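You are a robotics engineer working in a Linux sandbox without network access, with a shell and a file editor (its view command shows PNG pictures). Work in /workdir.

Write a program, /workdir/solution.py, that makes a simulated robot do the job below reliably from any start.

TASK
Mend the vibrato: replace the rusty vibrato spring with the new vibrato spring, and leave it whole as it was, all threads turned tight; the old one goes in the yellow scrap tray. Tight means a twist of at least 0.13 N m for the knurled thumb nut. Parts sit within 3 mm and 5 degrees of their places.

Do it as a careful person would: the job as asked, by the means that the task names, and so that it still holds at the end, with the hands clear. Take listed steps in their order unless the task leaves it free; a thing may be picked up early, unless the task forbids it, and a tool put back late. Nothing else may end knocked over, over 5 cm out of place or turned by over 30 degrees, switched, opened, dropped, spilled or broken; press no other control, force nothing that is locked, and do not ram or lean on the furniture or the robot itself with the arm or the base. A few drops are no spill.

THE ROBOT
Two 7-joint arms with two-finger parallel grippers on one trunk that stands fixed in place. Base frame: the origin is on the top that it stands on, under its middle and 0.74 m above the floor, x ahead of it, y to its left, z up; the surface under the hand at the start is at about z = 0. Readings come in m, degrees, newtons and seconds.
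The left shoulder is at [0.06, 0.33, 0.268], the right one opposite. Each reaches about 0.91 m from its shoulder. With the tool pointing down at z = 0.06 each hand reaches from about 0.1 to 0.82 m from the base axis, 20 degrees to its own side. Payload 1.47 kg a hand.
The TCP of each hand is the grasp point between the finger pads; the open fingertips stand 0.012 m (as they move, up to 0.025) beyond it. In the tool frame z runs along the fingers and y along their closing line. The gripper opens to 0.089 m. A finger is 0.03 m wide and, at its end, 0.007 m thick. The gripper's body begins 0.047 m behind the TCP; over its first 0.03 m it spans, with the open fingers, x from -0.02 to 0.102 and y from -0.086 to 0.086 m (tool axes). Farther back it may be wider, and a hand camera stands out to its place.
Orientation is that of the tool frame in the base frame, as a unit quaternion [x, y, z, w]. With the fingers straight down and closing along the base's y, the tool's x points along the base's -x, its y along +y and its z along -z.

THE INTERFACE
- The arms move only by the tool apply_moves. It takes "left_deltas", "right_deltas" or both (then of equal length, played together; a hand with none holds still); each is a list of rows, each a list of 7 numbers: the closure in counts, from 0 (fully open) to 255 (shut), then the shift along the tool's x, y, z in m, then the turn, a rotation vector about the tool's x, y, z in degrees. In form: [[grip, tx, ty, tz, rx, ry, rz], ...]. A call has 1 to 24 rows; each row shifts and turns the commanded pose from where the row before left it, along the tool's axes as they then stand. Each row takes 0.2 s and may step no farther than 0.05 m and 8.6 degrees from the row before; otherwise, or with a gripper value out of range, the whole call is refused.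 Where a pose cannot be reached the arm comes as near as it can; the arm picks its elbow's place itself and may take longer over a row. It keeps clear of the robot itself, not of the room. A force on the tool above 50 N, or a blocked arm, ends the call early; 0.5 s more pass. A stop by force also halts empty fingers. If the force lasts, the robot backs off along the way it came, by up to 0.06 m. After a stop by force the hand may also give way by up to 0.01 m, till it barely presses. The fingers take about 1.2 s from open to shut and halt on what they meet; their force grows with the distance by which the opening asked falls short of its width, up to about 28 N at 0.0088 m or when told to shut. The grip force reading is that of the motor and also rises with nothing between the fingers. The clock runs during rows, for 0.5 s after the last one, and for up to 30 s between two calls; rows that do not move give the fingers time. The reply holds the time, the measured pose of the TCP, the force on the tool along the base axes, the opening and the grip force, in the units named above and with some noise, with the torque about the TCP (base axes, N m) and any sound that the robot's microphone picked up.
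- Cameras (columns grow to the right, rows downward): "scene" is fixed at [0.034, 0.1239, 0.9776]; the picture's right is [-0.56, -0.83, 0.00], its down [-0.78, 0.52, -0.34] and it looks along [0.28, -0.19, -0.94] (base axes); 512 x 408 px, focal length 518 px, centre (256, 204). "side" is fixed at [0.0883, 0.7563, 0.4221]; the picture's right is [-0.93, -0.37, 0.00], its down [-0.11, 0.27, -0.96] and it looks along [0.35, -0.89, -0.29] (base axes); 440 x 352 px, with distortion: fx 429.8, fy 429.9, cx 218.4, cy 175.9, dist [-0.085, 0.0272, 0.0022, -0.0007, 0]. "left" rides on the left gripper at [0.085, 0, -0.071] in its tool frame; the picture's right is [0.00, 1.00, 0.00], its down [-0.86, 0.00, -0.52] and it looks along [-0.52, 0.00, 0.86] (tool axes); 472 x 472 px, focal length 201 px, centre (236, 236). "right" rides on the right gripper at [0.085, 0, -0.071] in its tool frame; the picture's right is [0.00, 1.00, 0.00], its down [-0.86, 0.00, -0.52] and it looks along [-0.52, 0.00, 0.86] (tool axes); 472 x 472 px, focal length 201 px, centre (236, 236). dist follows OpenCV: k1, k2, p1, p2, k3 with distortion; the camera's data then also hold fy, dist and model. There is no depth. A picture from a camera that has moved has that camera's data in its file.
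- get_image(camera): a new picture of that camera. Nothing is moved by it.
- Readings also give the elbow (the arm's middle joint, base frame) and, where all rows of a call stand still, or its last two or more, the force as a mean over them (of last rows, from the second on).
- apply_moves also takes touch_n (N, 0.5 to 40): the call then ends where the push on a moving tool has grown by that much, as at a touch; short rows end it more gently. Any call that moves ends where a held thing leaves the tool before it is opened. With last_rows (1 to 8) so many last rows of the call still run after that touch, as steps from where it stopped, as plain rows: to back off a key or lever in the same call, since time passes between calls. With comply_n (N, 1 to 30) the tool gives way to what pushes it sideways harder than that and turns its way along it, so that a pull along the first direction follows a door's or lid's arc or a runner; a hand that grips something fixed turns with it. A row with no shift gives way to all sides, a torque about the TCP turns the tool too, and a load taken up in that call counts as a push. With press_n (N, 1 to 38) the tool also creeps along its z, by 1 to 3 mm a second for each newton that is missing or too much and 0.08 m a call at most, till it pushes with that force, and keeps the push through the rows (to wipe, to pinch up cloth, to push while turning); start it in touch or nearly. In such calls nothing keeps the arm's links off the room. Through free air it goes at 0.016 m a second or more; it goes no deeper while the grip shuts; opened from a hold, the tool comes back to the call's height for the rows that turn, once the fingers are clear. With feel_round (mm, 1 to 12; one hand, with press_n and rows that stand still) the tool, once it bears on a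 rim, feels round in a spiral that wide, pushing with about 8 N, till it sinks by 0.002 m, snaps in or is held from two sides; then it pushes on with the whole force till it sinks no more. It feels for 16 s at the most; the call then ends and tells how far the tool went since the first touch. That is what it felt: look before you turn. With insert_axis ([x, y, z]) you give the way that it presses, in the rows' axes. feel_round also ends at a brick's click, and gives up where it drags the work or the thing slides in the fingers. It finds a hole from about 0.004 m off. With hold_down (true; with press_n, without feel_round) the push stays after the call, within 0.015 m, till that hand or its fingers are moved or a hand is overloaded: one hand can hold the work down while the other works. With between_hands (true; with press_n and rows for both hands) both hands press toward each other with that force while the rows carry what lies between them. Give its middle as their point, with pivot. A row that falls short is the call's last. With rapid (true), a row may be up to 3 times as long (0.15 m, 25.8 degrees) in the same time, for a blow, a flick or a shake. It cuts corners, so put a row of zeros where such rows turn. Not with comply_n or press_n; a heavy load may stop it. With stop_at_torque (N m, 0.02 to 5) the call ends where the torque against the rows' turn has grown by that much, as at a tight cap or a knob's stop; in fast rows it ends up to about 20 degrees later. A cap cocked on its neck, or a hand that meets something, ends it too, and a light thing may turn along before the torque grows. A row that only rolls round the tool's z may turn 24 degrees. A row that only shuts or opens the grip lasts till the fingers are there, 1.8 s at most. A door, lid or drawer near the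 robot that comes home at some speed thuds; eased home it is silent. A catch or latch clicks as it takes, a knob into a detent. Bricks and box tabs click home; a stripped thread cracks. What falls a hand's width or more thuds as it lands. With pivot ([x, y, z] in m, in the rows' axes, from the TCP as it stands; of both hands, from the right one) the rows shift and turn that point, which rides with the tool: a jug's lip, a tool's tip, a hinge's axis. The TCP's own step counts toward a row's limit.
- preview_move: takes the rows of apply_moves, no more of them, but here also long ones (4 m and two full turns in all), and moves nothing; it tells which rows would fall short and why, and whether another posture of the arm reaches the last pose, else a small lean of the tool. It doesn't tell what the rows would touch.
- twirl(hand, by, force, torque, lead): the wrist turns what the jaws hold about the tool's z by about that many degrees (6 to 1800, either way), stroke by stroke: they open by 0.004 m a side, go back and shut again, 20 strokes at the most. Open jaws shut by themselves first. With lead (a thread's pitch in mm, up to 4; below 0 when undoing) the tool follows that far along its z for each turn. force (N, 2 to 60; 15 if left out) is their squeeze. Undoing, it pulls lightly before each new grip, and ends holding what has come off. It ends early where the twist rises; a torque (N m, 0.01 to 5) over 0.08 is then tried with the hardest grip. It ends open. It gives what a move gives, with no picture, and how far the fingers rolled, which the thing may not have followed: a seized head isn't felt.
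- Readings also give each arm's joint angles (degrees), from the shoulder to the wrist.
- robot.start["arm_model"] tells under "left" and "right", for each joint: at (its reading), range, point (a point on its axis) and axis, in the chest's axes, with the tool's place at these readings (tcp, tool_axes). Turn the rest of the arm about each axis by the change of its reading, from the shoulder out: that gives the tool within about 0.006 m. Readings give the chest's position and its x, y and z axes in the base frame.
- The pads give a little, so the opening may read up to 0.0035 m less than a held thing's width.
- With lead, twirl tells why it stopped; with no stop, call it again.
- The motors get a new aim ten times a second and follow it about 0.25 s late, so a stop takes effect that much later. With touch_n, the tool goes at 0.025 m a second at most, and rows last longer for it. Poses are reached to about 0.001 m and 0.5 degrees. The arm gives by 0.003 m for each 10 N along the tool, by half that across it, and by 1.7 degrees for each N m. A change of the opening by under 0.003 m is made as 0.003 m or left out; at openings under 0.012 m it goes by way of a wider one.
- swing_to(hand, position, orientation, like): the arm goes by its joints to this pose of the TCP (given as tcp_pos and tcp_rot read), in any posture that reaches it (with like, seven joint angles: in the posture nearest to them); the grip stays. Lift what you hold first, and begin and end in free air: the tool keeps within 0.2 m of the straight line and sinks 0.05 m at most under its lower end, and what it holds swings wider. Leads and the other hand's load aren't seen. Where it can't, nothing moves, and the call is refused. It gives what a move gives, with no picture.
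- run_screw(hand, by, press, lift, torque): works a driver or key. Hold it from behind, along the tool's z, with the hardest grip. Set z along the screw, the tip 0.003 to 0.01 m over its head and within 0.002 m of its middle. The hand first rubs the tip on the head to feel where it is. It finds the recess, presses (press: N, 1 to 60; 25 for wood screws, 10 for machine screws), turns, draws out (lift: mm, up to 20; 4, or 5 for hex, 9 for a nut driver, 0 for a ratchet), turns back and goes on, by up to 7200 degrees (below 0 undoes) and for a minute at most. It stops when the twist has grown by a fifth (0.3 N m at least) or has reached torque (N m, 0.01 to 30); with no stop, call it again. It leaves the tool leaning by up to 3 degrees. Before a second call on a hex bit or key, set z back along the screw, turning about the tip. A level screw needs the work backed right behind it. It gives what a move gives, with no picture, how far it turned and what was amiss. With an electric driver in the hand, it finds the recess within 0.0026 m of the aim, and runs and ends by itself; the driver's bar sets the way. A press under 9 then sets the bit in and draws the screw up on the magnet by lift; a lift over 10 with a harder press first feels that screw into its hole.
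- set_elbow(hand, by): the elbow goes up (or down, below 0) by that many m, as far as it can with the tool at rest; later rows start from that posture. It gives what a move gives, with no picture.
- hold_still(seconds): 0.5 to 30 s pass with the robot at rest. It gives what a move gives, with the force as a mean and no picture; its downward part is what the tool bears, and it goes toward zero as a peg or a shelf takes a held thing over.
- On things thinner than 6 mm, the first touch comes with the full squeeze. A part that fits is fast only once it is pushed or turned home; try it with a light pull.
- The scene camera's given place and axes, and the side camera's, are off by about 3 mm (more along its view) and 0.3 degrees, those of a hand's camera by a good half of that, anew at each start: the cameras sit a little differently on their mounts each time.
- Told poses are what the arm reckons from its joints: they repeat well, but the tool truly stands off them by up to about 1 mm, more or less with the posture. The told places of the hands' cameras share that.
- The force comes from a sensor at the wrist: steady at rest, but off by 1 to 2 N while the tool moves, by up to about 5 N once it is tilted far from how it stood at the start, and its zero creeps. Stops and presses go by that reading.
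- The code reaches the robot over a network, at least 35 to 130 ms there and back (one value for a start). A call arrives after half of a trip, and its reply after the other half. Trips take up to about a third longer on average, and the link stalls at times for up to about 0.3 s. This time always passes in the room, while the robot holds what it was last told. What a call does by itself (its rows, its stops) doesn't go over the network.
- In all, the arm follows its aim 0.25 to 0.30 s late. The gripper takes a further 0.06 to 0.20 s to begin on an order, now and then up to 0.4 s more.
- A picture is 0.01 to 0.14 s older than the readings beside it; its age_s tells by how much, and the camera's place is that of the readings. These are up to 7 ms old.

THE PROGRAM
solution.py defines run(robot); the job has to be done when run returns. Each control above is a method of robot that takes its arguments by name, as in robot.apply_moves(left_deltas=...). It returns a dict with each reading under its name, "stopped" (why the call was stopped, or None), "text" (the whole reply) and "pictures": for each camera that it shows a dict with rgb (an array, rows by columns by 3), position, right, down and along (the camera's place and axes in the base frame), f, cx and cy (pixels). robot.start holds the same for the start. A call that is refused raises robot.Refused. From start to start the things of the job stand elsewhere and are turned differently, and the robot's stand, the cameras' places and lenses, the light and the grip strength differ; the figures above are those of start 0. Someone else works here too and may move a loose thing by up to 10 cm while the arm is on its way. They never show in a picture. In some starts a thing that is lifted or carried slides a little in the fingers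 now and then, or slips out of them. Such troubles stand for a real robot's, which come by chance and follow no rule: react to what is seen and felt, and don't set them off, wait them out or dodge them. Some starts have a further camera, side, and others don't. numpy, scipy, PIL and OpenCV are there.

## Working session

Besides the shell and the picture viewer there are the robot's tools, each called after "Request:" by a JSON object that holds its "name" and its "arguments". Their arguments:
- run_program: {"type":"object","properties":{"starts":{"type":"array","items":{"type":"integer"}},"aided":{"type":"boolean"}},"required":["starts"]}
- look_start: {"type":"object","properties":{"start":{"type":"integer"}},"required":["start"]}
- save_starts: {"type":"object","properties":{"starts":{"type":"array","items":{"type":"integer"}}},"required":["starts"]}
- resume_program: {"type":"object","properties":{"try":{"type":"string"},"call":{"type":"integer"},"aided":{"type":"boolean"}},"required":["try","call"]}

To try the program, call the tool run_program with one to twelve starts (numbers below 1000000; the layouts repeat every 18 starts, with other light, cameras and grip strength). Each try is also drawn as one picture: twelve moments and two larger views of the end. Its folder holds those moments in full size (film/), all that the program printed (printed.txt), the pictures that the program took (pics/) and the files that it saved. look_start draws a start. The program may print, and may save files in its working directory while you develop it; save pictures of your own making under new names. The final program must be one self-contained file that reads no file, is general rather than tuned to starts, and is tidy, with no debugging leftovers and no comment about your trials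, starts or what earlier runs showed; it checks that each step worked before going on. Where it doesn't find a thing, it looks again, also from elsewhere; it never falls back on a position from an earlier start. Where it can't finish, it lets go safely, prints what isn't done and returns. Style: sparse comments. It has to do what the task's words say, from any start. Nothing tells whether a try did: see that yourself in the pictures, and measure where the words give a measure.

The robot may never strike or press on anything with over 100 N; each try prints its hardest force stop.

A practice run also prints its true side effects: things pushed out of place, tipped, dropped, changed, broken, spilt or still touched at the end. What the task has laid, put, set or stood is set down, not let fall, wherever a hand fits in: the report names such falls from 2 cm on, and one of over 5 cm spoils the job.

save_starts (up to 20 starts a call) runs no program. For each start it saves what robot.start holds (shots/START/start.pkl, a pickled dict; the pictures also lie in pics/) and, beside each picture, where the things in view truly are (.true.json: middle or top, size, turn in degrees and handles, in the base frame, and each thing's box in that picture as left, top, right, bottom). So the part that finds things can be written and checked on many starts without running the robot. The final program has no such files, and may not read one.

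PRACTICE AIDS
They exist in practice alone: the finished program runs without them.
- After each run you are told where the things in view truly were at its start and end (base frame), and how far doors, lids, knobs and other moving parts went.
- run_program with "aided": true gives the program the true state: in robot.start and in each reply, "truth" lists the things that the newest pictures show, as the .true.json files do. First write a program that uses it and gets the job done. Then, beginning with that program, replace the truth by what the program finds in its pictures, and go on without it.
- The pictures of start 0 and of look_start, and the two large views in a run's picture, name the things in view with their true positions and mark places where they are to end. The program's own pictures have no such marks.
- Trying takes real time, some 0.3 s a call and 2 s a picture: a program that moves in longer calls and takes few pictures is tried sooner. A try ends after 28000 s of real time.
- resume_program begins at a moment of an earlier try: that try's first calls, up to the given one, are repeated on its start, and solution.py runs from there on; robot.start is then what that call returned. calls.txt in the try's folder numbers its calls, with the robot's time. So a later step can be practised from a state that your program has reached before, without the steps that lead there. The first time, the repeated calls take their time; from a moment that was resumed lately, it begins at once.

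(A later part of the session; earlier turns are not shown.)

```bash
cd /workdir && cat src/b_vision.py
```

```text
# ---------------------------------------------------------------- vision

class View:
    """A picture with its camera."""

    def __init__(self, picture):
        self.f, self.middle = picture["f"], np.array([picture["cx"], picture["cy"]]) - 0.5
        self.eye = np.array(picture["position"], float)
        self.axes = np.array([picture[key] for key in ("right", "down", "along")])
        rgb = cv2.GaussianBlur(picture["rgb"].astype(np.float32), (0, 0), 0.7) + 3
        self.root = np.sqrt(rgb)
        self.warm = np.log(rgb[..., 0] / rgb[..., 1])
        self.yellow = np.log(rgb[..., 1] / rgb[..., 2])
        self.maps = {}

    def project(self, points):
        q = (points - self.eye) @ self.axes.T
        return q[..., :2] / np.maximum(q[..., 2:], 1e-3) * self.f + self.middle

    def pixel_size(self, point):
        return float((point - self.eye) @ self.axes[2] / self.f)

    def slide(self, point, z):
        """The point at another height that shows at the same place in the picture."""
        return self.eye + (point - self.eye) * (z - self.eye[2]) / (point[2] - self.eye[2])

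    @staticmethod
    def read(image, pixels):
        return cv2.remap(image, np.asarray(pixels, np.float32), None, cv2.INTER_LINEAR)

    def colour(self, material):
        """How much each pixel looks like the material, from 0 to 1."""
        if material not in self.maps:
            self.maps[material] = material(self).astype(np.float32)
        return self.maps[material]

    def plan(self, material, grid):
        return self.read(self.colour(material), self.project(grid))

    def beside(self, image, points, tangents, offsets):
        """Samples of the image to the sides of a curve, at offsets in pixels."""
        here = self.project(points)
        along = self.project(points + 1e-4 * tangents) - here
        normal = along[:, ::-1] * [1, -1] / (np.linalg.norm(along, axis=1, keepdims=True) + 1e-9)
        return self.read(image, here + np.array(offsets)[:, None, None] * normal)

    def edge(self, points, tangents, reach=1.0):
        """How clear an edge the picture has along a curve, from 0 to 1."""
        a, b = self.beside(self.root, points, tangents, (-reach, reach))
        step = np.linalg.norm(a - b, axis=-1)
        return float(np.mean(step / (step + 2.0) * (np.minimum(a, b).min(-1) > 1.7)))


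def brass(view):
    shining = ramp(view.yellow - view.warm, 0.22, 0.32) * ramp(view.root[..., 1], 13.5, 14.5)
    return np.maximum(shining, ramp(view.yellow, 0.55, 0.85) * ramp(view.warm, 0.85, 0.65))


def fibre(view):
    return ramp(view.warm, 0.45, 0.85) * ramp(view.warm - view.yellow, 0.1, 0.4)


def rust(view):
    return ramp(view.warm, 0.25, 0.42) * ramp(view.warm, 0.9, 0.7) * ramp(view.yellow - view.warm, 0.55, 0.25)


def wood(view):
    return ramp(view.warm + view.yellow, 0.35, 0.55) * ramp(view.yellow, 0.85, 0.7) * ramp(view.warm, 0.6, 0.45)


def yellow(view):
    return ramp(view.yellow, 0.5, 0.66) * ramp(view.warm, 0.7, 0.55)


def colourless(view):
    return ramp(view.yellow, 0.45, 0.35) * ramp(view.warm, 0.35, 0.25)


def bright_wire(view):
    thin = cv2.morphologyEx(view.root[..., 2], cv2.MORPH_TOPHAT, np.ones((9, 9), np.uint8))
    return ramp(thin, 0.4, 1.0) * colourless(view)


def glitter(view):
    return ramp(cv2.morphologyEx(view.root[..., 2], cv2.MORPH_GRADIENT, np.ones((3, 3))), 0.6, 1.6) * colourless(view)


def clutter(view):
    return ramp(cv2.morphologyEx(view.root, cv2.MORPH_GRADIENT, np.ones((3, 3))).max(-1), 0.5, 1.0)


def blur(plan, inner, outer):
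    """The mean of a plan over a ring round each of its cells."""
    distance = np.linalg.norm(grid_round((0, 0), outer, 0), axis=-1)
    ring = ((inner <= distance) & (distance < outer)).astype(np.float32)
    return cv2.filter2D(plan, -1, ring / ring.sum())


def dark_dots(view, centre, half):
    """The places, on a level plane, of the picture's clearest small dark dots."""
    grid = grid_round(centre, half, PLATE_Z, 0.0012)
    offsets = [0] + [0.0052 * direction(heading) for heading in range(0, 360, 45)]
    middle, *around = (view.read(view.root[..., 1], view.project(grid + offset)) for offset in offsets)
    depth = (np.min(around, 0) - middle) / (np.min(around, 0) + 2)
    peaks = depth >= cv2.dilate(depth, np.ones((7, 7))).clip(0.04)
    return grid[peaks][np.argsort(-depth[peaks])[:30]]


def match(view, material, pattern, centre, half, z, angles=range(0, 360, 5)):
    """Best place and turn of a pattern of weighted boxes, as seen from above."""
    reach = max(np.hypot(max(-x0, x1), max(-y0, y1)) for x0, x1, y0, y1, _ in pattern)
    grid, window = grid_round(centre, half, z), grid_round((0, 0), reach, 0)
    plan = view.plan(material, grid)
    best = (None, -np.inf)
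    for angle in angles:
        local, kernel = turned(window, -angle), np.zeros(window.shape[:2], np.float32)
        for *bounds, weight in pattern:
            kernel[inside(local, *bounds)] = weight
        scores = cv2.filter2D(plan, -1, kernel / kernel.clip(0).sum(), borderType=cv2.BORDER_CONSTANT)
        if scores.max() > best[1]:
            best = (Frame(flat(grid[np.unravel_index(scores.argmax(), scores.shape)]), angle), float(scores.max()))
    return best


def fit_edges(score, start, steps):
    """Climbs an edge score, first with a wide reach, then with a narrow one."""
    steps = np.array(steps, float)
    for reach, share, halvings in ((4.0, 1, 2), (2.0, 1 / 3, 2), (1.0, 1 / 6, 4)):
        start, quality = climb(lambda pose: score(pose, reach), start, steps * share, halvings)
    return start, quality


# The vibrato's frame has its origin under the stud and its y along the handle.
BLOCK_EDGES = joined(rectangle(-0.0242, 0.0958, -0.08, 0.08, BLOCK_Z),
                     rectangle(0.0263, 0.0698, -0.0118, 0.0158, PLATE_Z, 0.0012))
BLOCK_PATTERN = [(-0.05, 0.122, -0.106, 0.106, -0.5), (-0.036, 0.108, -0.048, 0.048, 1),
                 (-0.002, 0.074, -0.092, 0.092, 1), (-0.024, 0.096, -0.08, 0.08, 1),
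                 (-0.014, 0.086, -0.068, 0.054, -0.7)]
TRAY_PATTERN = [(-0.065, 0.065, -0.057, 0.057, -1), (-0.05, 0.05, -0.0425, 0.0425, 1)]


def block_edge(view, pose, reach=1.0):
    points, tangents = BLOCK_EDGES
    return view.edge(flat(pose) + turned(points, pose[2]), turned(tangents, pose[2]), reach)


def fit_block(view, guess):
    start = [*guess.origin[:2], guess.angle]
    pose, quality = max(fit_edges(lambda p, reach: block_edge(view, p, reach), start, [0.003, 0.003, 1.5]),
                        climb(lambda p: block_edge(view, p), start, [0.0005, 0.0005, 0.25]), key=lambda fit: fit[1])
    return Frame(flat(pose), wrap(pose[2])), quality


def seek_block(view, near, half):
    """Finds the vibrato by its wooden block, then by its edges, whichever way round it stands."""
    frame, score = match(view, wood, BLOCK_PATTERN, near, half, BLOCK_Z)
    guesses = (frame, Frame(frame.at([0.072, 0, 0]), frame.angle + 180))
    frame, quality = max((fit_block(view, guess) for guess in guesses), key=lambda fit: fit[1])
    return frame, quality * (score > 0.3)


@dataclass
class Sighting:
    """Where a part is: the middle of its bore, its lean from upright and the heading of lean or handle."""
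    centre: np.ndarray
    lean: float = 0.0
    heading: float = 0.0
    quality: float = 0.0
    roll: float = 0.0   # of the arm, about its handle


@dataclass(eq=False)
class Part:
    name: str
    radius: float
    height: float
    seat: float     # height of its underside on the stud
    bite: float     # how far the fingertips reach past its middle
    squeeze: float  # the opening asked to hold it
    snag: float     # the least by which it stays high when it misses its seat

    @property
    def top(self):
        return self.seat + self.height

    def reach_down(self, seen):
        """How far the part reaches below its middle."""
        lean = np.radians(seen.lean)
        return self.radius * abs(np.sin(lean)) + self.height / 2 * abs(np.cos(lean))

    def must_be_stood(self, seen):
        return seen.lean > 55 and self not in (OLD_SPRING, ARM)

    def slant(self, seen, yaw):
        """How far the tool has to tilt back, once it has gripped the part at this yaw, to set it down."""
        return 72 * self.must_be_stood(seen)

    def box(self, seen):
        return -self.radius, self.radius, -self.radius, self.radius, seen.centre[2] + self.reach_down(seen)


@dataclass(eq=False)
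class Ring(Part):
    material: object
    bore: float

    def likeness(self, views, grid):
        plan = np.min([view.plan(self.material, grid) for view in views], 0)
        return blur(plan, 0, self.radius) - blur(plan, self.radius + 0.007, self.radius + 0.014)

    def spots(self, views, centre, half, heights):
        """Places where a patch of the part's colour and size shows, the clearest first."""
        grids = np.array([grid_round(centre, half + 0.04, z) for z in heights])
        scores = np.array([self.likeness(views, grid) for grid in grids])
        scores[np.linalg.norm(flat(centre)[:2] - grids[..., :2], axis=-1) > half] = 0
        while scores.max() > 0.15:
            spot = grids[np.unravel_index(scores.argmax(), scores.shape)]
            scores[np.linalg.norm(grids[..., :2] - spot[:2], axis=-1) < 0.02] = 0
            yield Sighting(spot)

    def overlap(self, view, near):
        """Makes a function that tells how well the part's outline covers its colour in the picture."""
        scale = view.pixel_size(near)
        half = int((0.024 + self.radius) / scale)
        corner = np.round(view.project(near)) - half
        span = np.arange(2 * half + 1)
        patch = view.read(view.colour(self.material), np.stack(np.meshgrid(span, span), -1) + corner)
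        hole, margin = (cv2.getStructuringElement(cv2.MORPH_ELLIPSE, (2 * int(size / scale) + 3,) * 2)
                        for size in (self.bore, 0.003))
        patch = cv2.morphologyEx(patch, cv2.MORPH_CLOSE, hole)

        def share(centre, axis):
            rim = circle(centre, self.radius, axis)[0]
            rims = view.project(np.vstack([rim + axis * self.height / 2, rim - axis * self.height / 2]))
            hull = cv2.convexHull(((rims - corner) * 16).astype(np.int32))
            shape = cv2.fillConvexPoly(np.zeros(patch.shape, np.uint8), hull, 255, cv2.LINE_AA, 4)
            covered, around = shape / np.float32(255), cv2.dilate(shape, margin) / np.float32(255)
            both = (patch * covered).sum()
            return both / (covered.sum() + (patch * around).sum() - both + 1)

        return share

    def fit_outline(self, views, near, starts, turn_steps, bonus=lambda centre, axis: 0):
        """Fits the outline to the colour in all views; the quality is that of the worst one."""
        shares = [self.overlap(view, near) for view in views]

        def score(pose):
            axis = direction(pose[4], pose[3])
            return np.mean([share(pose[:3], axis) for share in shares]) + bonus(pose[:3], axis)

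        steps = np.array([0.003, 0.003, 0.004, *turn_steps])
        rough = max((climb(score, [*near, *start], steps, 1) for start in starts), key=lambda fit: fit[1])
        pose, _ = climb(score, rough[0], steps / 2, 3)
        axis = direction(pose[4], pose[3])
        quality = min(share(pose[:3], axis) for share in shares) + bonus(pose[:3], axis)
        axis = axis if axis[2] >= 0 else -axis
        return Sighting(pose[:3], float(np.degrees(np.arccos(axis[2]))), bearing(axis), float(quality))

    def rim_edge(self, view, centre, axis=UP):
        axis = axis * np.sign(axis @ (view.eye - centre)) * self.height / 2
        near, far, axis = centre + axis, centre - axis, axis / np.linalg.norm(axis)
        points, tangents = circle(far, self.radius, axis, 48)
        facing = (points - far) @ (view.eye - far) > self.radius ** 2
        return view.edge(*joined(circle(near, self.radius, axis, 48), circle(near, self.bore, axis),
                                 (points[facing], tangents[facing])))

    def sharpen(self, views, seen, turn_step):
        def score(pose):
            return np.mean([self.rim_edge(view, pose[:3], direction(pose[4], pose[3])) for view in views])

        pose, edge = climb(score, [*seen.centre, seen.lean, seen.heading], [0.0006, 0.0006, 0.0012, turn_step, turn_step])
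        return Sighting(pose[:3], abs(pose[3]), pose[4], seen.quality), edge

    def examine(self, views, guess):
        upright = self.fit_outline(views, guess.centre, [(0, 0)], (0, 0))
        starts = [(90, h) for h in range(0, 180, 30)] + [(30, h) for h in range(0, 360, 90)]
        leaning = self.fit_outline(views, upright.centre, starts, (12, 15))
        (upright, upright_edge), (leaning, leaning_edge) = self.sharpen(views, upright, 0), self.sharpen(views, leaning, 3)
        leans = leaning.lean > 12 and leaning.quality + 2 * leaning_edge > upright.quality + 2 * upright_edge + 0.06
        seen = leaning if leans else upright
        return seen if seen.quality > (0.66 if leans else 0.58) else None


class Coil(Ring):
    """A bright spring, known by its top turn when it stands and by its bands when it lies."""

    def likeness(self, views, grid):
        wire, busy = (np.min([view.plan(material, grid) for view in views], 0) for material in (glitter, clutter))
        return blur(wire, 0, self.radius) - blur(busy, 0.021, 0.04)

    def top_turn(self, view, centre):
        points, tangents = circle(centre + UP * 0.011, 0.0094, UP, 48)
        side = 0.0024 / view.pixel_size(centre)
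        a, middle, b = view.beside(view.root[..., 2], points, tangents, (-side, 0, side))
        ridge = (middle - (a + b) / 2).reshape(12, 4).mean(1)
        return float(np.mean(ridge / (np.abs(ridge) + 0.7)))

    def bands(self, view, centre, axis):
        along, angle = np.meshgrid(np.linspace(-0.011, 0.011, 23), np.radians(np.linspace(-60, 60, 9)))
        along, angle, sideways = along.reshape(-1, 1), angle.reshape(-1, 1), np.cross(axis, UP)
        points = centre + along * axis + 0.01 * (np.sin(angle) * sideways + np.cos(angle) * UP)
        wire = np.cos(angle) * sideways - np.sin(angle) * UP
        steps = np.array([0.0011 * wire, -0.0011 * wire, 0.0011 * axis + 0 * wire, -0.0011 * axis + 0 * wire])
        grey = view.read(view.root[..., 2], view.project(points + steps))
        change = np.abs(grey[::2] - grey[1::2])
        with_wire, across_wire = np.mean(change / (change + 1), axis=1)
        return float(across_wire - with_wire)

    def examine(self, views, guess):
        def ring(centre):
            return np.mean([self.top_turn(view, centre) for view in views])

        def banded(centre, axis):
            return np.mean([self.bands(view, centre, axis) for view in views])

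        rough = self.fit_outline(views, guess.centre, [(0, 0)], (0, 0))
        shifts = np.mgrid[-4:5:2, -4:5:2, -9:10:3].reshape(3, -1).T * 0.001
        starts = sorted(rough.centre + shifts, key=ring)[-4:]
        centre, clear = max((climb(ring, start, [0.001, 0.001, 0.002]) for start in starts), key=lambda fit: fit[1])
        if clear > 0.55 and rough.quality > 0.35:
            return Sighting(centre, quality=clear)
        lying = self.fit_outline(views, rough.centre, [(90, h) for h in range(0, 180, 30)], (0, 15), banded)
        return lying if lying.quality > 0.55 and banded(lying.centre, direction(lying.heading)) > 0.12 else None


def lever_edges(face):
    """The arm's edges with its top (1) or its underside (-1) in view; the handle is flush with the top."""
    return joined(polygon([(-0.0485, 0.009), (0.0132, 0.0127), (0.0132, -0.0127), (-0.0485, -0.009)], 0.0042 * face),
                  polygon([(0.014, 0.0062), (0.135, 0.0082), (0.135, -0.0082), (0.014, -0.0062)], 0.0042),
                  circle(np.array([0, 0, 0.005 * face]), 0.0033, UP, 40),
                  circle(np.array([-0.038, 0, 0.005 * face]), 0.0028, UP, 30))


class Lever(Part):
    """The vibrato arm; its frame has its origin in the stud's hole and its x along the handle."""
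    EDGES = {face: lever_edges(face) for face in (1, -1)}
    SMOOTH = joined(*[([x, y, 0.004], [0, 1, 0]) for y in (-0.004, 0, 0.004)
                      for x in (*np.arange(-0.03, -0.007, 0.003), *np.arange(0.019, 0.128, 0.003))])

    def reach_down(self, seen):
        return super().reach_down(Sighting(seen.centre, seen.roll))

    def box(self, seen):
        return -0.05, 0.136, *super().box(seen)[2:]

    def slant(self, seen, yaw):
        return round(-seen.lean * np.cos(np.radians(yaw - seen.heading))) * (abs(seen.lean) > 4)

    def clarity(self, views, pose, reach):
        """How clearly the edges show at a pose (place, heading, pitch, roll) that stays above the table."""
        turn, total = Rotation.from_euler("ZYX", pose[3:], degrees=True).as_matrix().T, 0
        for view in views:
            face = 1 if (view.eye - pose[:3]) @ turn[2] > 0 else -1
            for (points, tangents), weight in ((self.EDGES[face], 1), (self.SMOOTH, -0.8)):
                total += weight * view.edge(pose[:3] + points @ turn, tangents @ turn, reach)
        return total / len(views) + 20 * min(0, pose[2], pose[2] + 0.135 * turn[0, 2])

    def spots(self, views, centre, half, heights):
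        """Poses that put the hub's two holes on dark dots of a picture, the clearest first."""
        def poses(view, hole, tail):
            for z, pitch, roll in product((0.022, 0.038, 0.054, 0.07), (-20, -10, 0, 10, 20), (0, 90, -90)):
                a, b = view.slide(hole, z), view.slide(tail, z + 0.038 * np.sin(np.radians(pitch)))
                angles = [bearing(a - b), pitch, roll]
                normal = Rotation.from_euler("ZYX", angles, degrees=True).apply(UP)
                yield np.array([*(a - 0.005 * normal * np.sign(normal @ (view.eye - a))), *angles])

        def score(pose):
            return self.clarity(views, pose, 2.0)

        fits = [climb(score, max(poses(view, *pair), key=score), [0.001, 0.001, 0.003, 1.5, 3, 0], 2)
                for view in views for pair in permutations(dark_dots(view, centre, half + 0.16), 2)
                if 0.029 < gap(*pair) < 0.058]
        for pose, quality in sorted(fits, key=lambda fit: -fit[1]):
            if quality > 0.36:
                yield Sighting(pose[:3], pose[4], pose[3], quality, pose[5])

    def examine(self, views, guess):
        def score(pose, reach):
            return self.clarity(views, pose, reach)

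        def refine(start):
            steps = np.array([0.003, 0.003, 0.003, 1.5, 3, 12])
            return max((fit_edges(score, start, steps * share) for share in (1, 0.3)), key=lambda fit: fit[1])

        pose, quality = refine([*guess.centre, guess.heading, guess.lean, guess.roll])
        self.fits = [(pose, quality)]
        for _ in range(2):
            self.fits.append(refine(pose + [0, 0, 0, 0, 0, 180]))
            pose, quality = max((pose, quality), self.fits[-1], key=lambda fit: fit[1])
        return Sighting(pose[:3], pose[4], pose[3], quality, wrap(pose[5])) if quality > 0.44 else None


OLD_SPRING = Ring("rusty spring", 0.011, 0.025, 0.036, 0.002, 0.0, 0.0028, rust, 0.0077)
NEW_SPRING = Coil("new spring", 0.011, 0.025, 0.036, 0.002, 0.0, 0.0028, bright_wire, 0.0077)
ARM = Lever("vibrato arm", 0.011, 0.010, 0.061, 0.004, 0.0, 0.006)
WASHER = Ring("washer", 0.0131, 0.003, 0.071, 0.0045, 0.016, 0.006, fibre, 0.0035)
NUT = Ring("thumb nut", 0.0105, 0.011, 0.074, 0.004, 0.0, 0.0018, brass, 0.0033)


def fit_mount(views, turns, block):
    """The vibrato's place and the camera's error on its mount that best explain looks from several sides."""
    def clarity(view, pose, reach):
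        return block_edge(view, pose, reach) + NUT.rim_edge(view, flat(pose, NUT.top - NUT.height / 2))

    def error(values):
        return np.array([values[3] - 0.65 * values[5], values[4], values[5]])

    def score(values, reach):
        for view, eye, turn in zip(views, eyes, turns):
            view.eye = eye - turn @ error(values)
        return np.mean([clarity(view, values, reach) for view in views])

    eyes = [view.eye for view in views]
    poses = grid_round(block.origin, 0.012, block.angle, 0.001).reshape(-1, 3)
    seen = [max(poses, key=lambda pose: clarity(view, pose, 2.0))[:2] for view in views]
    system = np.vstack([np.hstack([np.eye(2), turn[:2, :2]]) for turn in turns])
    x, y, *lateral = np.linalg.lstsq(system, np.concatenate(seen), rcond=None)[0]
    values, quality = fit_edges(score, [x, y, block.angle, *lateral, 0], [0.0006, 0.0006, 1, 0.0006, 0.0006, 0.003])
    return Frame(flat(values), values[2]), error(values), quality
```

```bash
cd /workdir && cat src/c_hand.py
```

```text
# ---------------------------------------------------------------- hands

def rows_between(start, turn, goal, closure, stride, arc):
    """Rows that lead from a position and rotation to a pose, turning by 'turn' about the vertical."""
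    position, rotation = start
    rest = (rotation.inv() * Rotation.from_euler("z", -turn, degrees=True) * goal.rotation).as_rotvec()
    shift = goal.position - position
    count = int(max(1, np.ceil(np.linalg.norm(shift) / stride), np.ceil((abs(turn) + np.degrees(np.linalg.norm(rest))) / arc)))
    stages = [Rotation.from_euler("z", turn * share, degrees=True) * rotation * Rotation.from_rotvec(rest * share)
              for share in np.linspace(0, 1, count + 1)]
    return [[closure, *a.inv().apply(shift / count).tolist(), *(a.inv() * b).as_rotvec(degrees=True).tolist()]
            for a, b in zip(stages, stages[1:])]


def gripper_points(opening):
    """Points on the outside of the gripper, in the tool frame."""
    half = opening / 2
    fingers = [(x, side * (half + out), z) for x in (-0.015, 0, 0.015) for side in (-1, 1)
               for out, z in ((0, TIP), (0.009, TIP), (0.016, 0.012), (0.024, -0.015), (0.04, -0.035))]
    body = [(x, y, z) for y in np.linspace(-0.05, 0.05, 9) for x, z in ((-0.022, -0.047), (0.022, -0.047), (-0.045, -0.1))]
    camera = [(x, y, -0.047) for x in np.linspace(0.04, 0.105, 7) for y in (-0.02, -0.007, 0.007, 0.02)]
    return np.array(fingers + body + camera + [(-0.06, 0, -0.2)])


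class Hand:
    def __init__(self, robot, name):
        self.robot, self.name, self.side = robot, name, 1 if name == "left" else -1
        self.column = flat(robot.start["arm_model"][name]["point"][0])
        self.lens_error = np.zeros(3)
        self.closure, self.resting = 0, False
        self.held = self.lost = self.offset = None
        self.width = self.upright_tilt = self.handle = self.roll = 0.0
        self.reply = robot.start
        self.adopt_pose()

    def reading(self, key):
        return np.array(self.reply[f"{self.name}_{key}"])

    @property
    def position(self):
        return self.reading("tcp_pos")

    @property
    def rotation(self):
        return Rotation.from_quat(self.reading("tcp_rot"))

    def easy_yaw(self, point):
        """The yaw at which the wrist is in the middle of its range."""
        return self.side * 180 + bearing(point - self.column)

    def pose(self, position, yaw, tilt=0.0):
        easy = self.easy_yaw(position)
        return Pose(np.array(position, float), easy + wrap(yaw - easy), tilt)

    def adopt_pose(self):
        """Takes the measured pose as the commanded one."""
        self.aim = (self.position, self.rotation)
        rough = self.easy_yaw(self.position) + self.side * self.reading("joint angles")[6]
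        yaw = rough + wrap(bearing(self.rotation.apply([0, 1, 0])) - 90 - rough)
        ahead = self.rotation.apply([0, 0, 1])
        self.goal = Pose(self.position, yaw, float(np.degrees(np.arctan2(ahead @ direction(yaw), -ahead[2]))))

    def accept(self, reply):
        self.reply, self.resting = reply, False
        if self.held and ("left the tool" in (reply["stopped"] or "") or self.reading("opening") < self.width - 0.004):
            self.lost, self.held = self.held, None
            self.adopt_pose()
            raise Setback(f"the {self.lost.name} slipped out of the fingers")
        return reply["stopped"]

    def play(self, rows, **options):
        return self.accept(self.robot.apply_moves(**{f"{self.name}_deltas": rows}, **options))

    def move(self, goal, stride=0.04, **options):
        """Moves in a straight line; tells whether something stopped it."""
        rows = rows_between(self.aim, goal.yaw - self.goal.yaw, goal, self.closure, stride, 8.4)
        for first in range(0, len(rows), 24):
            if self.play(rows[first:first + 24], **options):
                self.adopt_pose()
                return True
        error, twist = self.position - goal.position, (goal.rotation.inv() * self.rotation).as_rotvec()
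        if np.linalg.norm(error) > 0.002 or np.linalg.norm(twist) > 0.03:
            self.adopt_pose()
        else:
            self.aim = (goal.position + 0.3 * error, goal.rotation * Rotation.from_rotvec(0.3 * twist))
            self.goal = goal
        return False

    def reach(self, goal, tolerance=0.003, stride=0.04):
        for _ in range(3):
            if self.move(goal, stride):
                raise Setback(f"the {self.name} hand was stopped: {self.reply['stopped']}")
            if gap(self.position, goal.position) < tolerance and abs(self.position[2] - goal.position[2]) < 0.002:
                return
        if np.linalg.norm(self.position - goal.position) > 0.003:
            raise Setback(f"the {self.name} hand fell short")

    def rise(self, z=CRUISE_Z, stride=0.02):
        if self.position[2] < z - 0.003:
            self.move(self.goal.at_height(z), stride)

    def route(self, goal):
        """Poses on the way to a goal at cruising height, round the arm's own column."""
        start, way = flat(self.goal.position), flat(goal.position - self.goal.position)
        share = (self.column - start) @ way / (way @ way + 1e-9)
        outward = start + share * way - self.column
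        if 0.1 < share < 0.9 and np.linalg.norm(outward) < 0.2:
            point = self.column + 0.25 * direction(np.clip(bearing(outward), -60, 60))
            z = max(self.goal.position[2], goal.position[2])
            return [Pose(flat(point, z), (self.goal.yaw + goal.yaw) / 2, goal.tilt), goal]
        return [goal]

    def travel(self, goal):
        self.rise()
        for stage in self.route(goal):
            self.reach(stage)
        if not goal.tilt:
            self.straighten()

    def straighten(self):
        """Raises the elbow again where it has sagged."""
        if self.reading("elbow")[2] < 0.44:
            self.accept(self.robot.set_elbow(hand=self.name, by=0.2))

    def can_reach(self, goal):
        start, yaw, rows = self.aim, self.goal.yaw, []
        for stage in [self.goal.at_height(max(CRUISE_Z, self.goal.position[2])), *self.route(goal.at_height(CRUISE_Z)), goal]:
            rows += rows_between(start, stage.yaw - yaw, stage, self.closure, 0.3, 45)
            start, yaw = (stage.position, stage.rotation), stage.yaw
        return "short" not in self.robot.preview_move(**{f"{self.name}_deltas": rows[:24]})["text"]

    def lower(self, goal, force=3.0):
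        """Goes down gently to a pose; tells whether it touched something first."""
        return self.move(goal, 0.002, touch_n=force)

    def approach(self, goal, margin):
        """Comes straight down by touch, the last 'margin' of the way gently."""
        over = goal.at_height(min(goal.position[2] + margin, CRUISE_Z))
        return self.move(over, 0.005, touch_n=3) or self.lower(goal)

    def set_opening(self, opening, wait=True):
        self.closure = float(np.interp(opening, [0, 0.008, 0.0188, 0.03, 0.054, 0.0888], [255, 230, 200, 170, 100, 0]))
        if wait:
            self.play([[self.closure, 0, 0, 0, 0, 0, 0]])

    def grip(self, part, centre, upright_tilt=0.0):
        self.set_opening(part.squeeze)
        self.width = self.reading("opening")
        if not (0.007 if part is ARM else 2 * part.radius - 0.003) < self.width < 2 * part.radius + 0.008:
            raise Setback(f"the grip missed the {part.name}")
        self.held, self.upright_tilt, self.roll = part, upright_tilt, 0.0
        self.offset = self.rotation.inv().apply(centre - self.position) * [1, 0, 1]

    def release(self):
        self.held = None
        self.set_opening(self.reading("opening") + 0.012)

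    def shift(self, vector, stride=0.01):
        self.reach(Pose(self.goal.position + vector, self.goal.yaw, self.goal.tilt), stride=stride)

    def carrying(self, centre, yaw, tilt=0.0):
        """The pose that brings the middle of the held part to a point."""
        return self.pose(centre - Pose(centre, yaw, tilt).rotation.apply(self.offset), yaw, tilt)

    def feel_for_hole(self):
        self.play([[self.closure, 0, 0, 0, 0, 0, 0]] * 2, press_n=8, feel_round=4)
        self.adopt_pose()

    def twirl(self, by, **options):
        self.held = None
        self.accept(self.robot.twirl(hand=self.name, by=by, force=20, lead=float(np.sign(by)), **options))
        self.adopt_pose()
        return self.reply["stopped"] or ""

    def look(self):
        view = View(self.robot.get_image(camera=self.name)["pictures"][self.name])
        view.eye -= self.rotation.apply(self.lens_error)
        return view

    def resting_pose(self):
        return self.pose([0.3, 0.45 * self.side, 0.3], 150 * self.side)

    def swing(self, goal, posture):
        self.accept(self.robot.swing_to(hand=self.name, position=goal.position.tolist(),
                                        orientation=goal.rotation.as_quat().tolist(), like=posture))
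        self.adopt_pose()

    def unfold(self):
        """Swings the arm to its resting place, in a plain posture."""
        self.swing(self.resting_pose(), [-20, -45, 0, 135, 0, 88, -10])
        self.resting = True

    def rest(self):
        if not self.resting:
            self.rise(0.17, 0.04)
            for stage in self.route(self.resting_pose()):
                self.move(stage)
            self.straighten()
            self.resting = True
```

```bash
cd /workdir && cat src/d_job.py
```

```text
# ---------------------------------------------------------------- the job

# Boxes (x0, x1, y0, y1, top) in the vibrato's frame; later ones lie over earlier ones.
WORKPLACE = [(-0.059, 0.161, -0.29, 0.31, BOARD_Z), (-0.036, 0.108, -0.048, 0.048, 0.024),
             (-0.002, 0.074, -0.092, 0.092, 0.024), (-0.024, 0.096, -0.08, 0.08, BLOCK_Z),
             (-0.02, 0.087, -0.07, 0.055, PLATE_Z), (-0.006, 0.09, 0.03, 0.048, 0.052),
             (-0.008, 0.092, -0.046, -0.03, 0.058), (-0.008, 0.008, -0.046, -0.03, 0.07),
             (-0.007, 0.007, -0.007, 0.007, STUD_Z), (-0.018, -0.002, 0.172, 0.188, 0.028),
             (0.095, 0.125, 0.266, 0.274, 0.02)]
LEAFLET_X, LEAFLET_SLOPE = 0.228, 1.4
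TRAY = [(-0.051, 0.051, -0.044, 0.044, 0.036), (-0.044, 0.044, -0.037, 0.037, TRAY_Z)]
ARM_SPOTS = [(0.11, 0.155, 90), (0.11, 0.22, 180)]
NUT_SPOTS = [(0.135, 0.072), (0.135, -0.072), (0.065, 0.125), (0.055, 0.17), (0.05, 0.22)]
SPRING_SPOTS = [(0.13, -0.13), (0.07, -0.14), (0.0, -0.14), (0.135, -0.08), (0.13, -0.2), (0.135, 0.07)]
MEETING = np.array([0.35, 0.0, 0.33])   # where the hands pass the arm to each other
ASSEMBLY = [NEW_SPRING, ARM, WASHER, NUT]


class Job:
    def __init__(self, robot):
        self.robot = robot
        self.hands = self.left, self.right = Hand(robot, "left"), Hand(robot, "right")
        self.block = self.tray = None
        self.stack = {part: part.top for part in (OLD_SPRING, ARM, WASHER, NUT)}
        self.loose = {}
        self.fallen = {}    # parts that are out of place, with the number of failed attempts to get them
        self.unseated = None
        self.prepared = self.scrapped = False
        self.failed_grasps = []

    # ---- room

    def other(self, hand):
        return self.right if hand is self.left else self.left

    def use(self, hand):
        self.other(hand).rest()
        return hand

    def hand_for(self, point, swap=False):
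        hand = self.left if self.block.local(point)[1] > -0.05 else self.right
        cramped = gap(point, hand.column) < 0.22
        return self.use(self.other(hand) if swap != cramped else hand)

    def work_yaw(self, hand):
        return self.block.angle + 90 * hand.side

    def on_stud(self, part):
        z = self.stack.get(part, part.top) - part.height / 2
        return Sighting(self.block.at([0, 0, z]), 0, self.block.angle + 90, 1.0)

    def heights(self, points, without=None):
        """Height of whatever stands under these points."""
        boxes = [(self.block, box) for box in WORKPLACE]
        if self.tray:
            boxes += [(self.tray, box) for box in TRAY]
        for part, seen in {**self.loose, **{part: self.on_stud(part) for part in self.stack}}.items():
            if part is not without:
                boxes.append((Frame(seen.centre, seen.heading), part.box(seen)))
        tops = np.maximum(0, LEAFLET_SLOPE * (self.block.local(points)[..., 0] - LEAFLET_X))
        for frame, (*bounds, top) in boxes:
            tops = np.where(inside(frame.local(points), *bounds), top if top == TRAY_Z else np.maximum(tops, top), tops)
        return tops

    def choose(self, hand, options, opening, part):
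        """The pose, of (pose, cost) pairs, that best keeps the gripper clear and lies within reach."""
        def cost(pose):
            points = pose.position + pose.rotation.apply(gripper_points(opening))
            room = points[:, 2] - self.heights(points, part)
            wrist = pose.position + pose.rotation.apply([0, 0, -0.24])
            cramped = max(0, 0.215 - gap(wrist, hand.column))
            twisted = max(0, abs(pose.yaw - hand.easy_yaw(pose.position)) - 110)
            return 10000 * max(0, -room.min()) + 20 * np.sum(np.maximum(0, 0.01 - room)) + 300 * cramped + twisted / 10

        for total, pose in sorted(((own + cost(pose), pose) for pose, own in options), key=lambda pair: pair[0])[:16]:
            if total < 350 and hand.can_reach(pose):
                return pose
        raise Setback(f"the {hand.name} hand has no way to get at the {part.name}")

    # ---- finding things

    def scene(self):
        self.left.rest()
        self.right.rest()
        return View(self.robot.get_image(camera="scene")["pictures"]["scene"])

    def look_at(self, hand, point, ahead=0.045, aside=0.0, z=CRUISE_Z, yaw=None):
        yaw = self.work_yaw(hand) if yaw is None else yaw
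        position = flat(point, z) - Pose(point, yaw).rotation.apply([ahead, aside, 0])
        away = flat(position - hand.column)
        position += away * max(0, 0.2 / np.linalg.norm(away) - 1)
        if z == CRUISE_Z:
            position -= direction(self.block.angle) * max(0, self.block.local(position)[0] - LEAFLET_X + 0.02)
        hand.rise()
        if not hand.held:
            hand.set_opening(0.0888, wait=False)
        for stage in hand.route(hand.pose(position, yaw)):
            hand.move(stage)
        hand.straighten()
        return hand.look()

    def surveys(self, hands):
        """Pictures of the whole workplace, from one place after another."""
        yield self.scene()
        for hand in hands:
            for x, y in ((0.24, 0.16), (0.24, -0.04), (0.34, 0.32)):
                yield self.look_at(self.use(hand), (x, y * hand.side), 0.04, 0, 0.24, 90 * hand.side)

    def find_block(self):
        for view in self.surveys(self.hands):
            self.block, quality = seek_block(view, (0.3, 0), 0.4)
            if quality > 0.15:
                middle = self.block.at([0.036, 0, 0])
                self.block, quality = seek_block(self.look_at(self.use(self.left), middle, 0.03, 0, 0.16, 90), middle, 0.2)
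                if quality > 0.38:
                    return
        raise Setback("the vibrato was not found")

    def calibrate(self, hand):
        """Finds how the hand's camera sits on its mount, from three looks at the stud."""
        hand.lens_error = np.zeros(3)
        views, turns = [], []
        for turn in (90, 0, -90):
            yaw = hand.easy_yaw(self.block.origin) + turn * hand.side
            views.append(self.look_at(hand, self.block.origin, 0.01, 0, CRUISE_Z - 0.002, yaw))
            turns.append(hand.rotation.as_matrix())
        block, error, quality = fit_mount(views, turns, self.block)
        if quality < 0.78 or np.linalg.norm(error) > 0.012:
            raise Setback(f"the {hand.name} camera's looks at the stud do not agree")
        self.block, hand.lens_error = block, error

    def register(self, hand):
        """Measures the vibrato's place anew, from over the stud."""
        for ahead, z in ((0.0, CRUISE_Z), (0.04, 0.18), (0.0, CRUISE_Z)):
            view = self.look_at(hand, self.block.origin, ahead, 0, z)
            block, quality = fit_block(view, self.block)
            if quality < 0.5:
                block, quality = max((block, quality), seek_block(view, self.block.origin, 0.25), key=lambda fit: fit[1])
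            if quality > 0.44:
                moved, self.block = gap(block.origin, self.block.origin), block
                if z == CRUISE_Z and moved < 0.01:
                    return
        raise Setback("the vibrato could not be measured")

    def find_tray(self, hand=None):
        def views():
            if self.tray and hand:
                yield self.look_at(hand, self.tray.origin, 0.085, 0, 0.15)
            yield from self.surveys([hand] if hand else [])

        for view in views():
            tray, score = match(view, yellow, TRAY_PATTERN, self.block.origin, 0.45, 0.028, range(0, 180, 5))
            if score > 0.7:
                self.tray = tray
                return True
        return False

    def plausible(self, part, point):
        """Whether a part could be here: the arm's bright metal passes for the new spring, the tray for brass."""
        if point[0] < 0 or self.block.local(point)[0] > LEAFLET_X + 0.015 or min(gap(point, hand.column) for hand in self.hands) < 0.09:
            return False
        arm = self.on_stud(ARM) if ARM in self.stack else self.loose.get(ARM)
        if part is NEW_SPRING and arm:
            return not inside(Frame(arm.centre, arm.heading).local(point), -0.056, 0.142, -0.018, 0.018)
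        return not (part is NUT and self.tray and inside(self.tray.local(point), *TRAY[0][:4]))

    def supported(self, part, seen):
        """Whether the part, as seen, rests on something."""
        tops = self.heights(grid_round(seen.centre, 0.05 if part is ARM else 0.016, 0), part)
        return tops.min() - 0.004 < seen.centre[2] - part.reach_down(seen) < tops.max() + 0.02

    def settle(self, part, seen, eye):
        """Moves a sighting along the line of sight to where the part would rest, if that is near."""
        sunk = self.heights(seen.centre, part) + part.reach_down(seen) - seen.centre[2]
        if not 3 < abs(seen.lean) < 75 and -0.003 < sunk < part.height / 2:
            seen.centre = seen.centre + (eye - seen.centre) * sunk / (eye[2] - seen.centre[2])

    def leads(self, part):
        """Places at which to look for a loose part, the likeliest first."""
        def spots(view, near, half):
            found = (s for s in part.spots([view], near, half, [0.02]) if self.plausible(part, s.centre))
            return sorted(islice(found, 8), key=lambda s: self.heights(s.centre, part) > 0.025)[:4]

        last = self.loose.pop(part, None)
        if last:
            yield from [last] if last.quality else []
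            yield from spots(self.look_at(self.hand_for(last.centre), last.centre, 0.05, 0, 0.2), last.centre, 0.2)
            yield last
        for view in self.surveys(self.hands):
            yield from spots(view, self.block.origin, 0.45)

    def inspect(self, hand, part, lead):
        """Looks at a place from several sides, until two of the pictures show the part there."""
        point, yaw, earlier = lead.centre, self.work_yaw(hand), []
        looks = [(0.045, -0.04), (0.045, 0.04), (-0.005, 0.055), (-0.005, -0.055)]
        if part is ARM:
            point, yaw = point + 0.02 * direction(lead.heading), yaw + wrap(2 * (lead.heading - yaw)) / 2
            looks = [(0.06, -0.1), (0.06, 0.1), (0.045, 0.04), (0.045, -0.15)]
        for ahead, aside in looks:
            view = self.look_at(hand, point, ahead, aside, yaw=yaw)
            for views in ([other, view] for other in earlier):
                guesses = islice(part.spots(views, lead.centre, 0.035, np.arange(0.005, 0.095, 0.008)), 5)
                for guess in chain([lead] if lead.quality else [], guesses):
                    seen = part.examine(views, guess)
                    if seen and self.plausible(part, seen.centre):
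                        self.settle(part, seen, (views[0].eye + view.eye) / 2)
                        if self.supported(part, seen):
                            return seen
            earlier.append(view)
        return None

    def find(self, part, swap=False):
        tried = []
        for lead in self.leads(part):
            if all(gap(lead.centre, place) > 0.02 for place in tried):
                tried.append(lead.centre)
                hand = self.hand_for(lead.centre, swap)
                seen = self.inspect(hand, part, lead)
                if seen:
                    self.loose[part] = seen
                    return hand, seen
        raise Setback(f"the {part.name} was not found")

    # ---- handling parts

    def grasps(self, hand, part, seen):
        """Poses from which to grip a part, each with a cost; the straight and central ones cost least."""
        round_and_level = seen.lean < 12 and part is not ARM
        yaws = self.work_yaw(hand) + np.arange(0, 360, 30) if round_and_level else seen.heading + np.array([0, 180])
        to_stand = part.must_be_stood(seen)
        tilts = {-54: 0, -63: 1, -72: 2} if to_stand else {0: 0, 14: 8, -14: 8}
        shifts = (0, -0.007, 0.007, -0.018, -0.03) if part is ARM else (0, -0.007, 0.007)
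        for yaw, upright, shift in product(yaws, tilts, shifts):
            tilt = upright + part.slant(seen, yaw)
            along = shift * (np.cos(np.radians(yaw - seen.heading)) if part is ARM else 1)
            offset = Pose(seen.centre, yaw, tilt).rotation.apply([along - 0.004 * to_stand, 0, TIP - part.bite])
            pose = hand.pose(seen.centre - offset, yaw, tilt)
            repeats = sum(gap(pose.position, old.position) < 0.005 and abs(wrap(2 * (yaw - old.yaw))) < 70
                          for old in self.failed_grasps)
            yield pose, tilts[upright] + 1000 * abs(shift) + 25 * repeats + abs(wrap(yaw - self.work_yaw(hand))) / 100

    def grasp(self, hand, part, seen):
        """Picks a loose part up; tells whether it now sits squarely in the fingers."""
        opening = 2 * part.radius + 0.013
        goal = self.choose(hand, self.grasps(hand, part, seen), opening, part)
        hand.set_opening(opening, wait=False)
        hand.travel(goal.at_height(CRUISE_Z))
        self.failed_grasps.append(goal)
        hand.approach(goal, part.bite + part.radius + 0.005)
        if hand.position[2] > goal.position[2] + part.bite + 0.0005:
            raise Setback(f"the fingers met something on their way to the {part.name}")
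        hand.grip(part, seen.centre, goal.tilt - part.slant(seen, goal.yaw))
        self.failed_grasps.clear()
        hand.handle, hand.roll = wrap(seen.heading - goal.yaw), seen.roll
        hand.rise(stride=0.01)
        if part is ARM and goal.tilt != hand.upright_tilt:
            hand.move(Pose(hand.goal.position, hand.goal.yaw, hand.upright_tilt))
        level = seen.lean < 12 and abs(wrap(2 * seen.roll)) < 50
        return level and goal.tilt == hand.upright_tilt == 0 and abs(hand.offset[0]) < 0.003

    def unstack(self, part):
        """Notes that a part no longer counts as fitted, and is yet to be put away."""
        self.loose[part], self.fallen[part], self.unseated = self.on_stud(part), 0, None
        del self.stack[part]

    def take_from_stud(self, hand, part):
        self.register(hand)
        seen = self.on_stud(part)
        goal = hand.pose(seen.centre + UP * (TIP - part.bite), self.work_yaw(hand))
        hand.set_opening(2 * part.radius + 0.012)
        if hand.approach(goal, 0.016) and hand.position[2] > goal.position[2] + 0.002:
            raise Setback(f"the fingers met something on their way to the {part.name}")
        if part is NUT:
            self.unscrew(hand)
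            seen.centre = hand.position - UP * (TIP - part.bite)
        self.unstack(part)
        hand.grip(part, seen.centre)
        hand.handle = 90 - 90 * hand.side
        hand.rise(stride=0.006)

    def unscrew(self, hand):
        for _ in range(6):
            if "come off" in hand.twirl(-1500):
                return
        raise Setback("the thumb nut does not come off")

    def set_down(self, hand, places):
        """Sets the held part down at one of the places, whichever is freest."""
        part, tilt, options = hand.held, hand.upright_tilt, []
        for rank, place in enumerate(places):
            yaws = [place.angle - hand.handle] if part is ARM else self.work_yaw(hand) + np.arange(0, 360, 30)
            under = self.heights(grid_round(place.origin, part.radius + 0.004, 0), part)
            centre = flat(place.origin, self.heights(place.origin, part) + part.height / 2 + 0.003 * (abs(tilt) > 30))
            crowded = 100 * (under.max() > centre[2] - part.height / 2 + 0.001)
            options += [(hand.carrying(centre, yaw, tilt), rank + crowded + abs(wrap(yaw - self.work_yaw(hand))) / 100)
                        for yaw in yaws]
        goal = self.choose(hand, options, 2 * part.radius + 0.012, part)
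        hand.travel(goal.at_height(CRUISE_Z))
        if not hand.move(goal.at_height(goal.position[2] + 0.012), 0.005, touch_n=3):
            if not hand.lower(goal.at_height(goal.position[2] - 0.018)):
                raise Setback(f"nothing took the weight of the {part.name}")
        centre = hand.position + hand.rotation.apply(hand.offset)
        hand.release()
        self.loose[part] = Sighting(centre, 0, goal.yaw + hand.handle, 1.0)
        self.fallen.pop(part, None)
        if hand.width < 0.015:
            self.topple(hand, self.loose[part])
        hand.rise()

    def topple(self, hand, seen):
        """Tips the arm, which stands on its edge between the fingers, onto its underside."""
        away = direction(seen.heading + np.copysign(90, hand.roll))
        hand.shift(0.007 * UP)
        hand.set_opening(0.04)
        hand.shift(0.014 * away)
        hand.shift(0.014 * away + 0.004 * UP, 0.003)
        seen.centre = seen.centre + 0.016 * away - 0.006 * UP

    def turn_over(self, giver):
        """Passes the arm to the other hand, which takes it by the tail from the opposite side."""
        taker, posture = self.other(giver), [50, -14, -35, 150, 99, 74, -146]
        tail = MEETING + 0.038 * UP * np.cos(np.radians(giver.handle))
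        giver.rise(MEETING[2], 0.03)
        giver.swing(giver.carrying(MEETING, 90 * giver.side, -90), posture)
        taker.set_opening(0.045, wait=False)
        taker.swing(taker.pose(tail + [0, (TIP - ARM.bite + 0.05) * taker.side, 0], 90 * taker.side, -90), posture)
        try:
            taker.shift([0, -0.05 * taker.side, 0], 0.005)
            taker.grip(ARM, MEETING)
            taker.handle = giver.handle
            giver.release()
        finally:
            for hand in sorted(self.hands, key=lambda hand: hand.held is not None):
                if hand.held:
                    hand.move(hand.pose(hand.position, 90 * hand.side))
                else:
                    hand.shift([0, 0.06 * hand.side, 0])
                    hand.rest()
        return taker

    def park(self, hand):
        part = hand.held
        spots = ARM_SPOTS if part is ARM else NUT_SPOTS if part in (NUT, WASHER) else SPRING_SPOTS
        places = [Frame(self.block.at([x, y, 0]), self.block.angle + sum(heading)) for x, y, *heading in spots]
        nut = self.loose.get(NUT)
        if part is WASHER and nut and nut.lean == 0:
            # On the nut the washer stands clear of the board and is easy to grip again.
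            places.insert(0, Frame(nut.centre, 0))
        self.set_down(hand, places)

    def fetch(self, part, swap):
        """Gets a loose part squarely into a hand, setting it down and taking it anew if need be."""
        for _ in range(5):
            hand, seen = self.find(part, swap)
            if self.grasp(hand, part, seen):
                if abs(seen.roll) < 90:
                    return hand
                hand = self.turn_over(hand)
            self.park(hand)
            swap = False
        raise Setback(f"the {part.name} does not come to stand straight")

    def stack_height(self, hand):
        """Feels, with the fingertips astride the stud, how high the parts on it reach."""
        self.register(hand)
        hand.set_opening(0.013)
        goal = hand.pose(self.block.at([0, 0, 0.05 + TIP]), self.work_yaw(hand))
        hand.reach(goal.at_height(0.118), 0.001)
        hand.move(goal, 0.003, touch_n=3)
        height = hand.position[2] - TIP - 0.0005
        hand.rise()
        return height

    def seat(self, hand, level):
        """Works the held part down the stud until the TCP is at the level; tells how far it stays above."""
        feels = 0
        for _ in range(8):
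            before = hand.position[2]
            hand.lower(hand.goal.at_height(level - 0.006), 4)
            if hand.position[2] < level + hand.held.snag:
                break
            if before - hand.position[2] < 0.001:
                feels += 1
                if feels > 2:
                    break
                hand.feel_for_hole()
        return hand.position[2] - level

    def put_on_stud(self, hand):
        part = hand.held
        self.register(hand)
        seat = self.block.at([0, 0, part.seat + part.height / 2 + 0.006 * (part is NUT)])
        yaw = self.block.angle + 90 - hand.handle if part is ARM else self.work_yaw(hand)
        goal = hand.carrying(seat, yaw)
        entry = goal.position[2] + STUD_Z - seat[2] + part.height / 2
        hand.travel(goal.at_height(CRUISE_Z))
        hand.reach(goal.at_height(min(entry + 0.006, CRUISE_Z)), 0.0006, 0.01)
        short = self.seat(hand, goal.position[2])
        if short > (0.002 if part is NUT else 0.008):
            hand.rise(stride=0.006)
            self.park(hand)
            raise Setback(f"the {part.name} did not go onto the stud")
        self.loose.pop(part, None)
        self.fallen.pop(part, None)
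        self.stack[part] = part.top + 0.006 * (part is NUT)
        if part is not NUT:
            hand.release()

    def tighten(self, hand):
        return any("torque" in hand.twirl(1500, torque=0.2) for _ in range(6))

    # ---- steps

    def recover(self):
        for hand in self.hands:
            if hand.held:
                self.let_go(hand)
            elif hand.position[2] < CRUISE_Z - 0.01 and hand.reading("opening") > 0.015 and hand.closure > 180:
                hand.release()
            if hand.lost:
                part, hand.lost = hand.lost, None
                below = Sighting(flat(hand.position, BOARD_Z), 0, hand.goal.yaw + hand.handle)
                self.loose[part] = self.on_stud(part) if gap(hand.position, self.block.origin) < 0.004 else below
                self.fallen[part] = 0
            hand.rise()

    def let_go(self, hand):
        part = hand.held
        try:
            hand.lower(hand.goal.at_height(0.015))
            hand.release()
        except Setback:
            pass
        hand.lost = part

    def prepare(self, _, swap):
        for hand in self.hands if swap else self.hands[::-1]:
            if not hand.resting:
                hand.unfold()
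        self.find_block()
        for hand in self.hands:
            self.calibrate(self.use(hand))
        self.find_tray()
        self.prepared = True

    def hold(self, part, swap):
        """Takes a part that is to come off, from the stud or from where it fell."""
        if part in self.stack:
            hand = self.use(self.right if (part in (OLD_SPRING, NEW_SPRING)) != swap else self.left)
            self.take_from_stud(hand, part)
        else:
            hand, seen = self.find(part, swap)
            self.grasp(hand, part, seen)
        return hand

    def remove(self, part, swap):
        self.park(self.hold(part, swap))

    def in_tray(self, point):
        return bool(inside(self.tray.local(point), -0.045, 0.045, -0.038, 0.038)) and point[2] < 0.04

    def scrap(self, part, swap):
        hand = self.hold(part, swap)
        for _ in range(3):
            before = self.tray
            if not self.find_tray(hand):
                raise Unfinished("the scrap tray was not found")
            if before and gap(before.origin, self.tray.origin) < 0.02:
                break
        self.set_down(hand, [Frame(self.tray.at([x, 0, 0]), 0) for x in (0, -0.015, 0.015)])
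        hand, seen = self.find(part)
        if not (self.find_tray(hand) and self.in_tray(seen.centre)):
            raise Setback("the rusty spring is not in the tray")
        self.scrapped = True

    def mount(self, part, swap):
        hand = self.fetch(part, swap)
        self.put_on_stud(hand)
        self.unseated = part
        tight = part is not NUT or self.tighten(hand)
        self.stack[part] = self.stack_height(hand)
        if self.stack[part] < part.top - 0.002:
            self.unstack(part)
            raise Setback(f"the {part.name} is not on the stud")
        if self.stack[part] > part.top + 0.002 or not tight:
            raise Setback(f"the {part.name} is not home")
        self.unseated = None

    def next_step(self):
        """What to do next, and with which part; None when all is done."""
        if not self.prepared:
            return self.prepare, None
        top = next(reversed(self.stack), None)
        due = next((part for part in ASSEMBLY if part not in self.stack), None) if self.scrapped else OLD_SPRING
        # A fallen part that cannot be got may lie under the arm's handle, so the arm comes off to free it.
        if self.unseated or (ARM in self.stack and max(self.fallen.values(), default=0) >= 2):
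            return self.remove, top
        for part in reversed(self.fallen):
            if part is not due:
                return self.remove, part
        if due is OLD_SPRING:
            return (self.scrap, due) if top in (OLD_SPRING, None) else (self.remove, top)
        return due and (self.mount, due)

    def undone(self):
        missing = [part for part in ASSEMBLY if part not in self.stack or part is self.unseated or not self.scrapped]
        return ["put the rusty spring in the tray"] * (not self.scrapped) + [f"fit the {part.name}" for part in missing]

    def run(self):
        setbacks = in_a_row = 0
        while self.next_step() and setbacks < 30 and in_a_row < 8:
            step, part = self.next_step()
            try:
                step(part, swap=in_a_row % 3 == 2)
                in_a_row = 0
            except (Setback, self.robot.Refused) as setback:
                print(f"Setback: {setback}.")
                setbacks, in_a_row = setbacks + 1, in_a_row + 1
                if part and part not in self.stack:
                    self.fallen[part] = self.fallen.get(part, 0) + 1
                self.recover()
        for hand in self.hands:
            hand.rest()
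        print(f"Not done: {', '.join(self.undone())}." if self.undone() else "The vibrato is mended.")


def run(robot):
    Job(robot).run()
```

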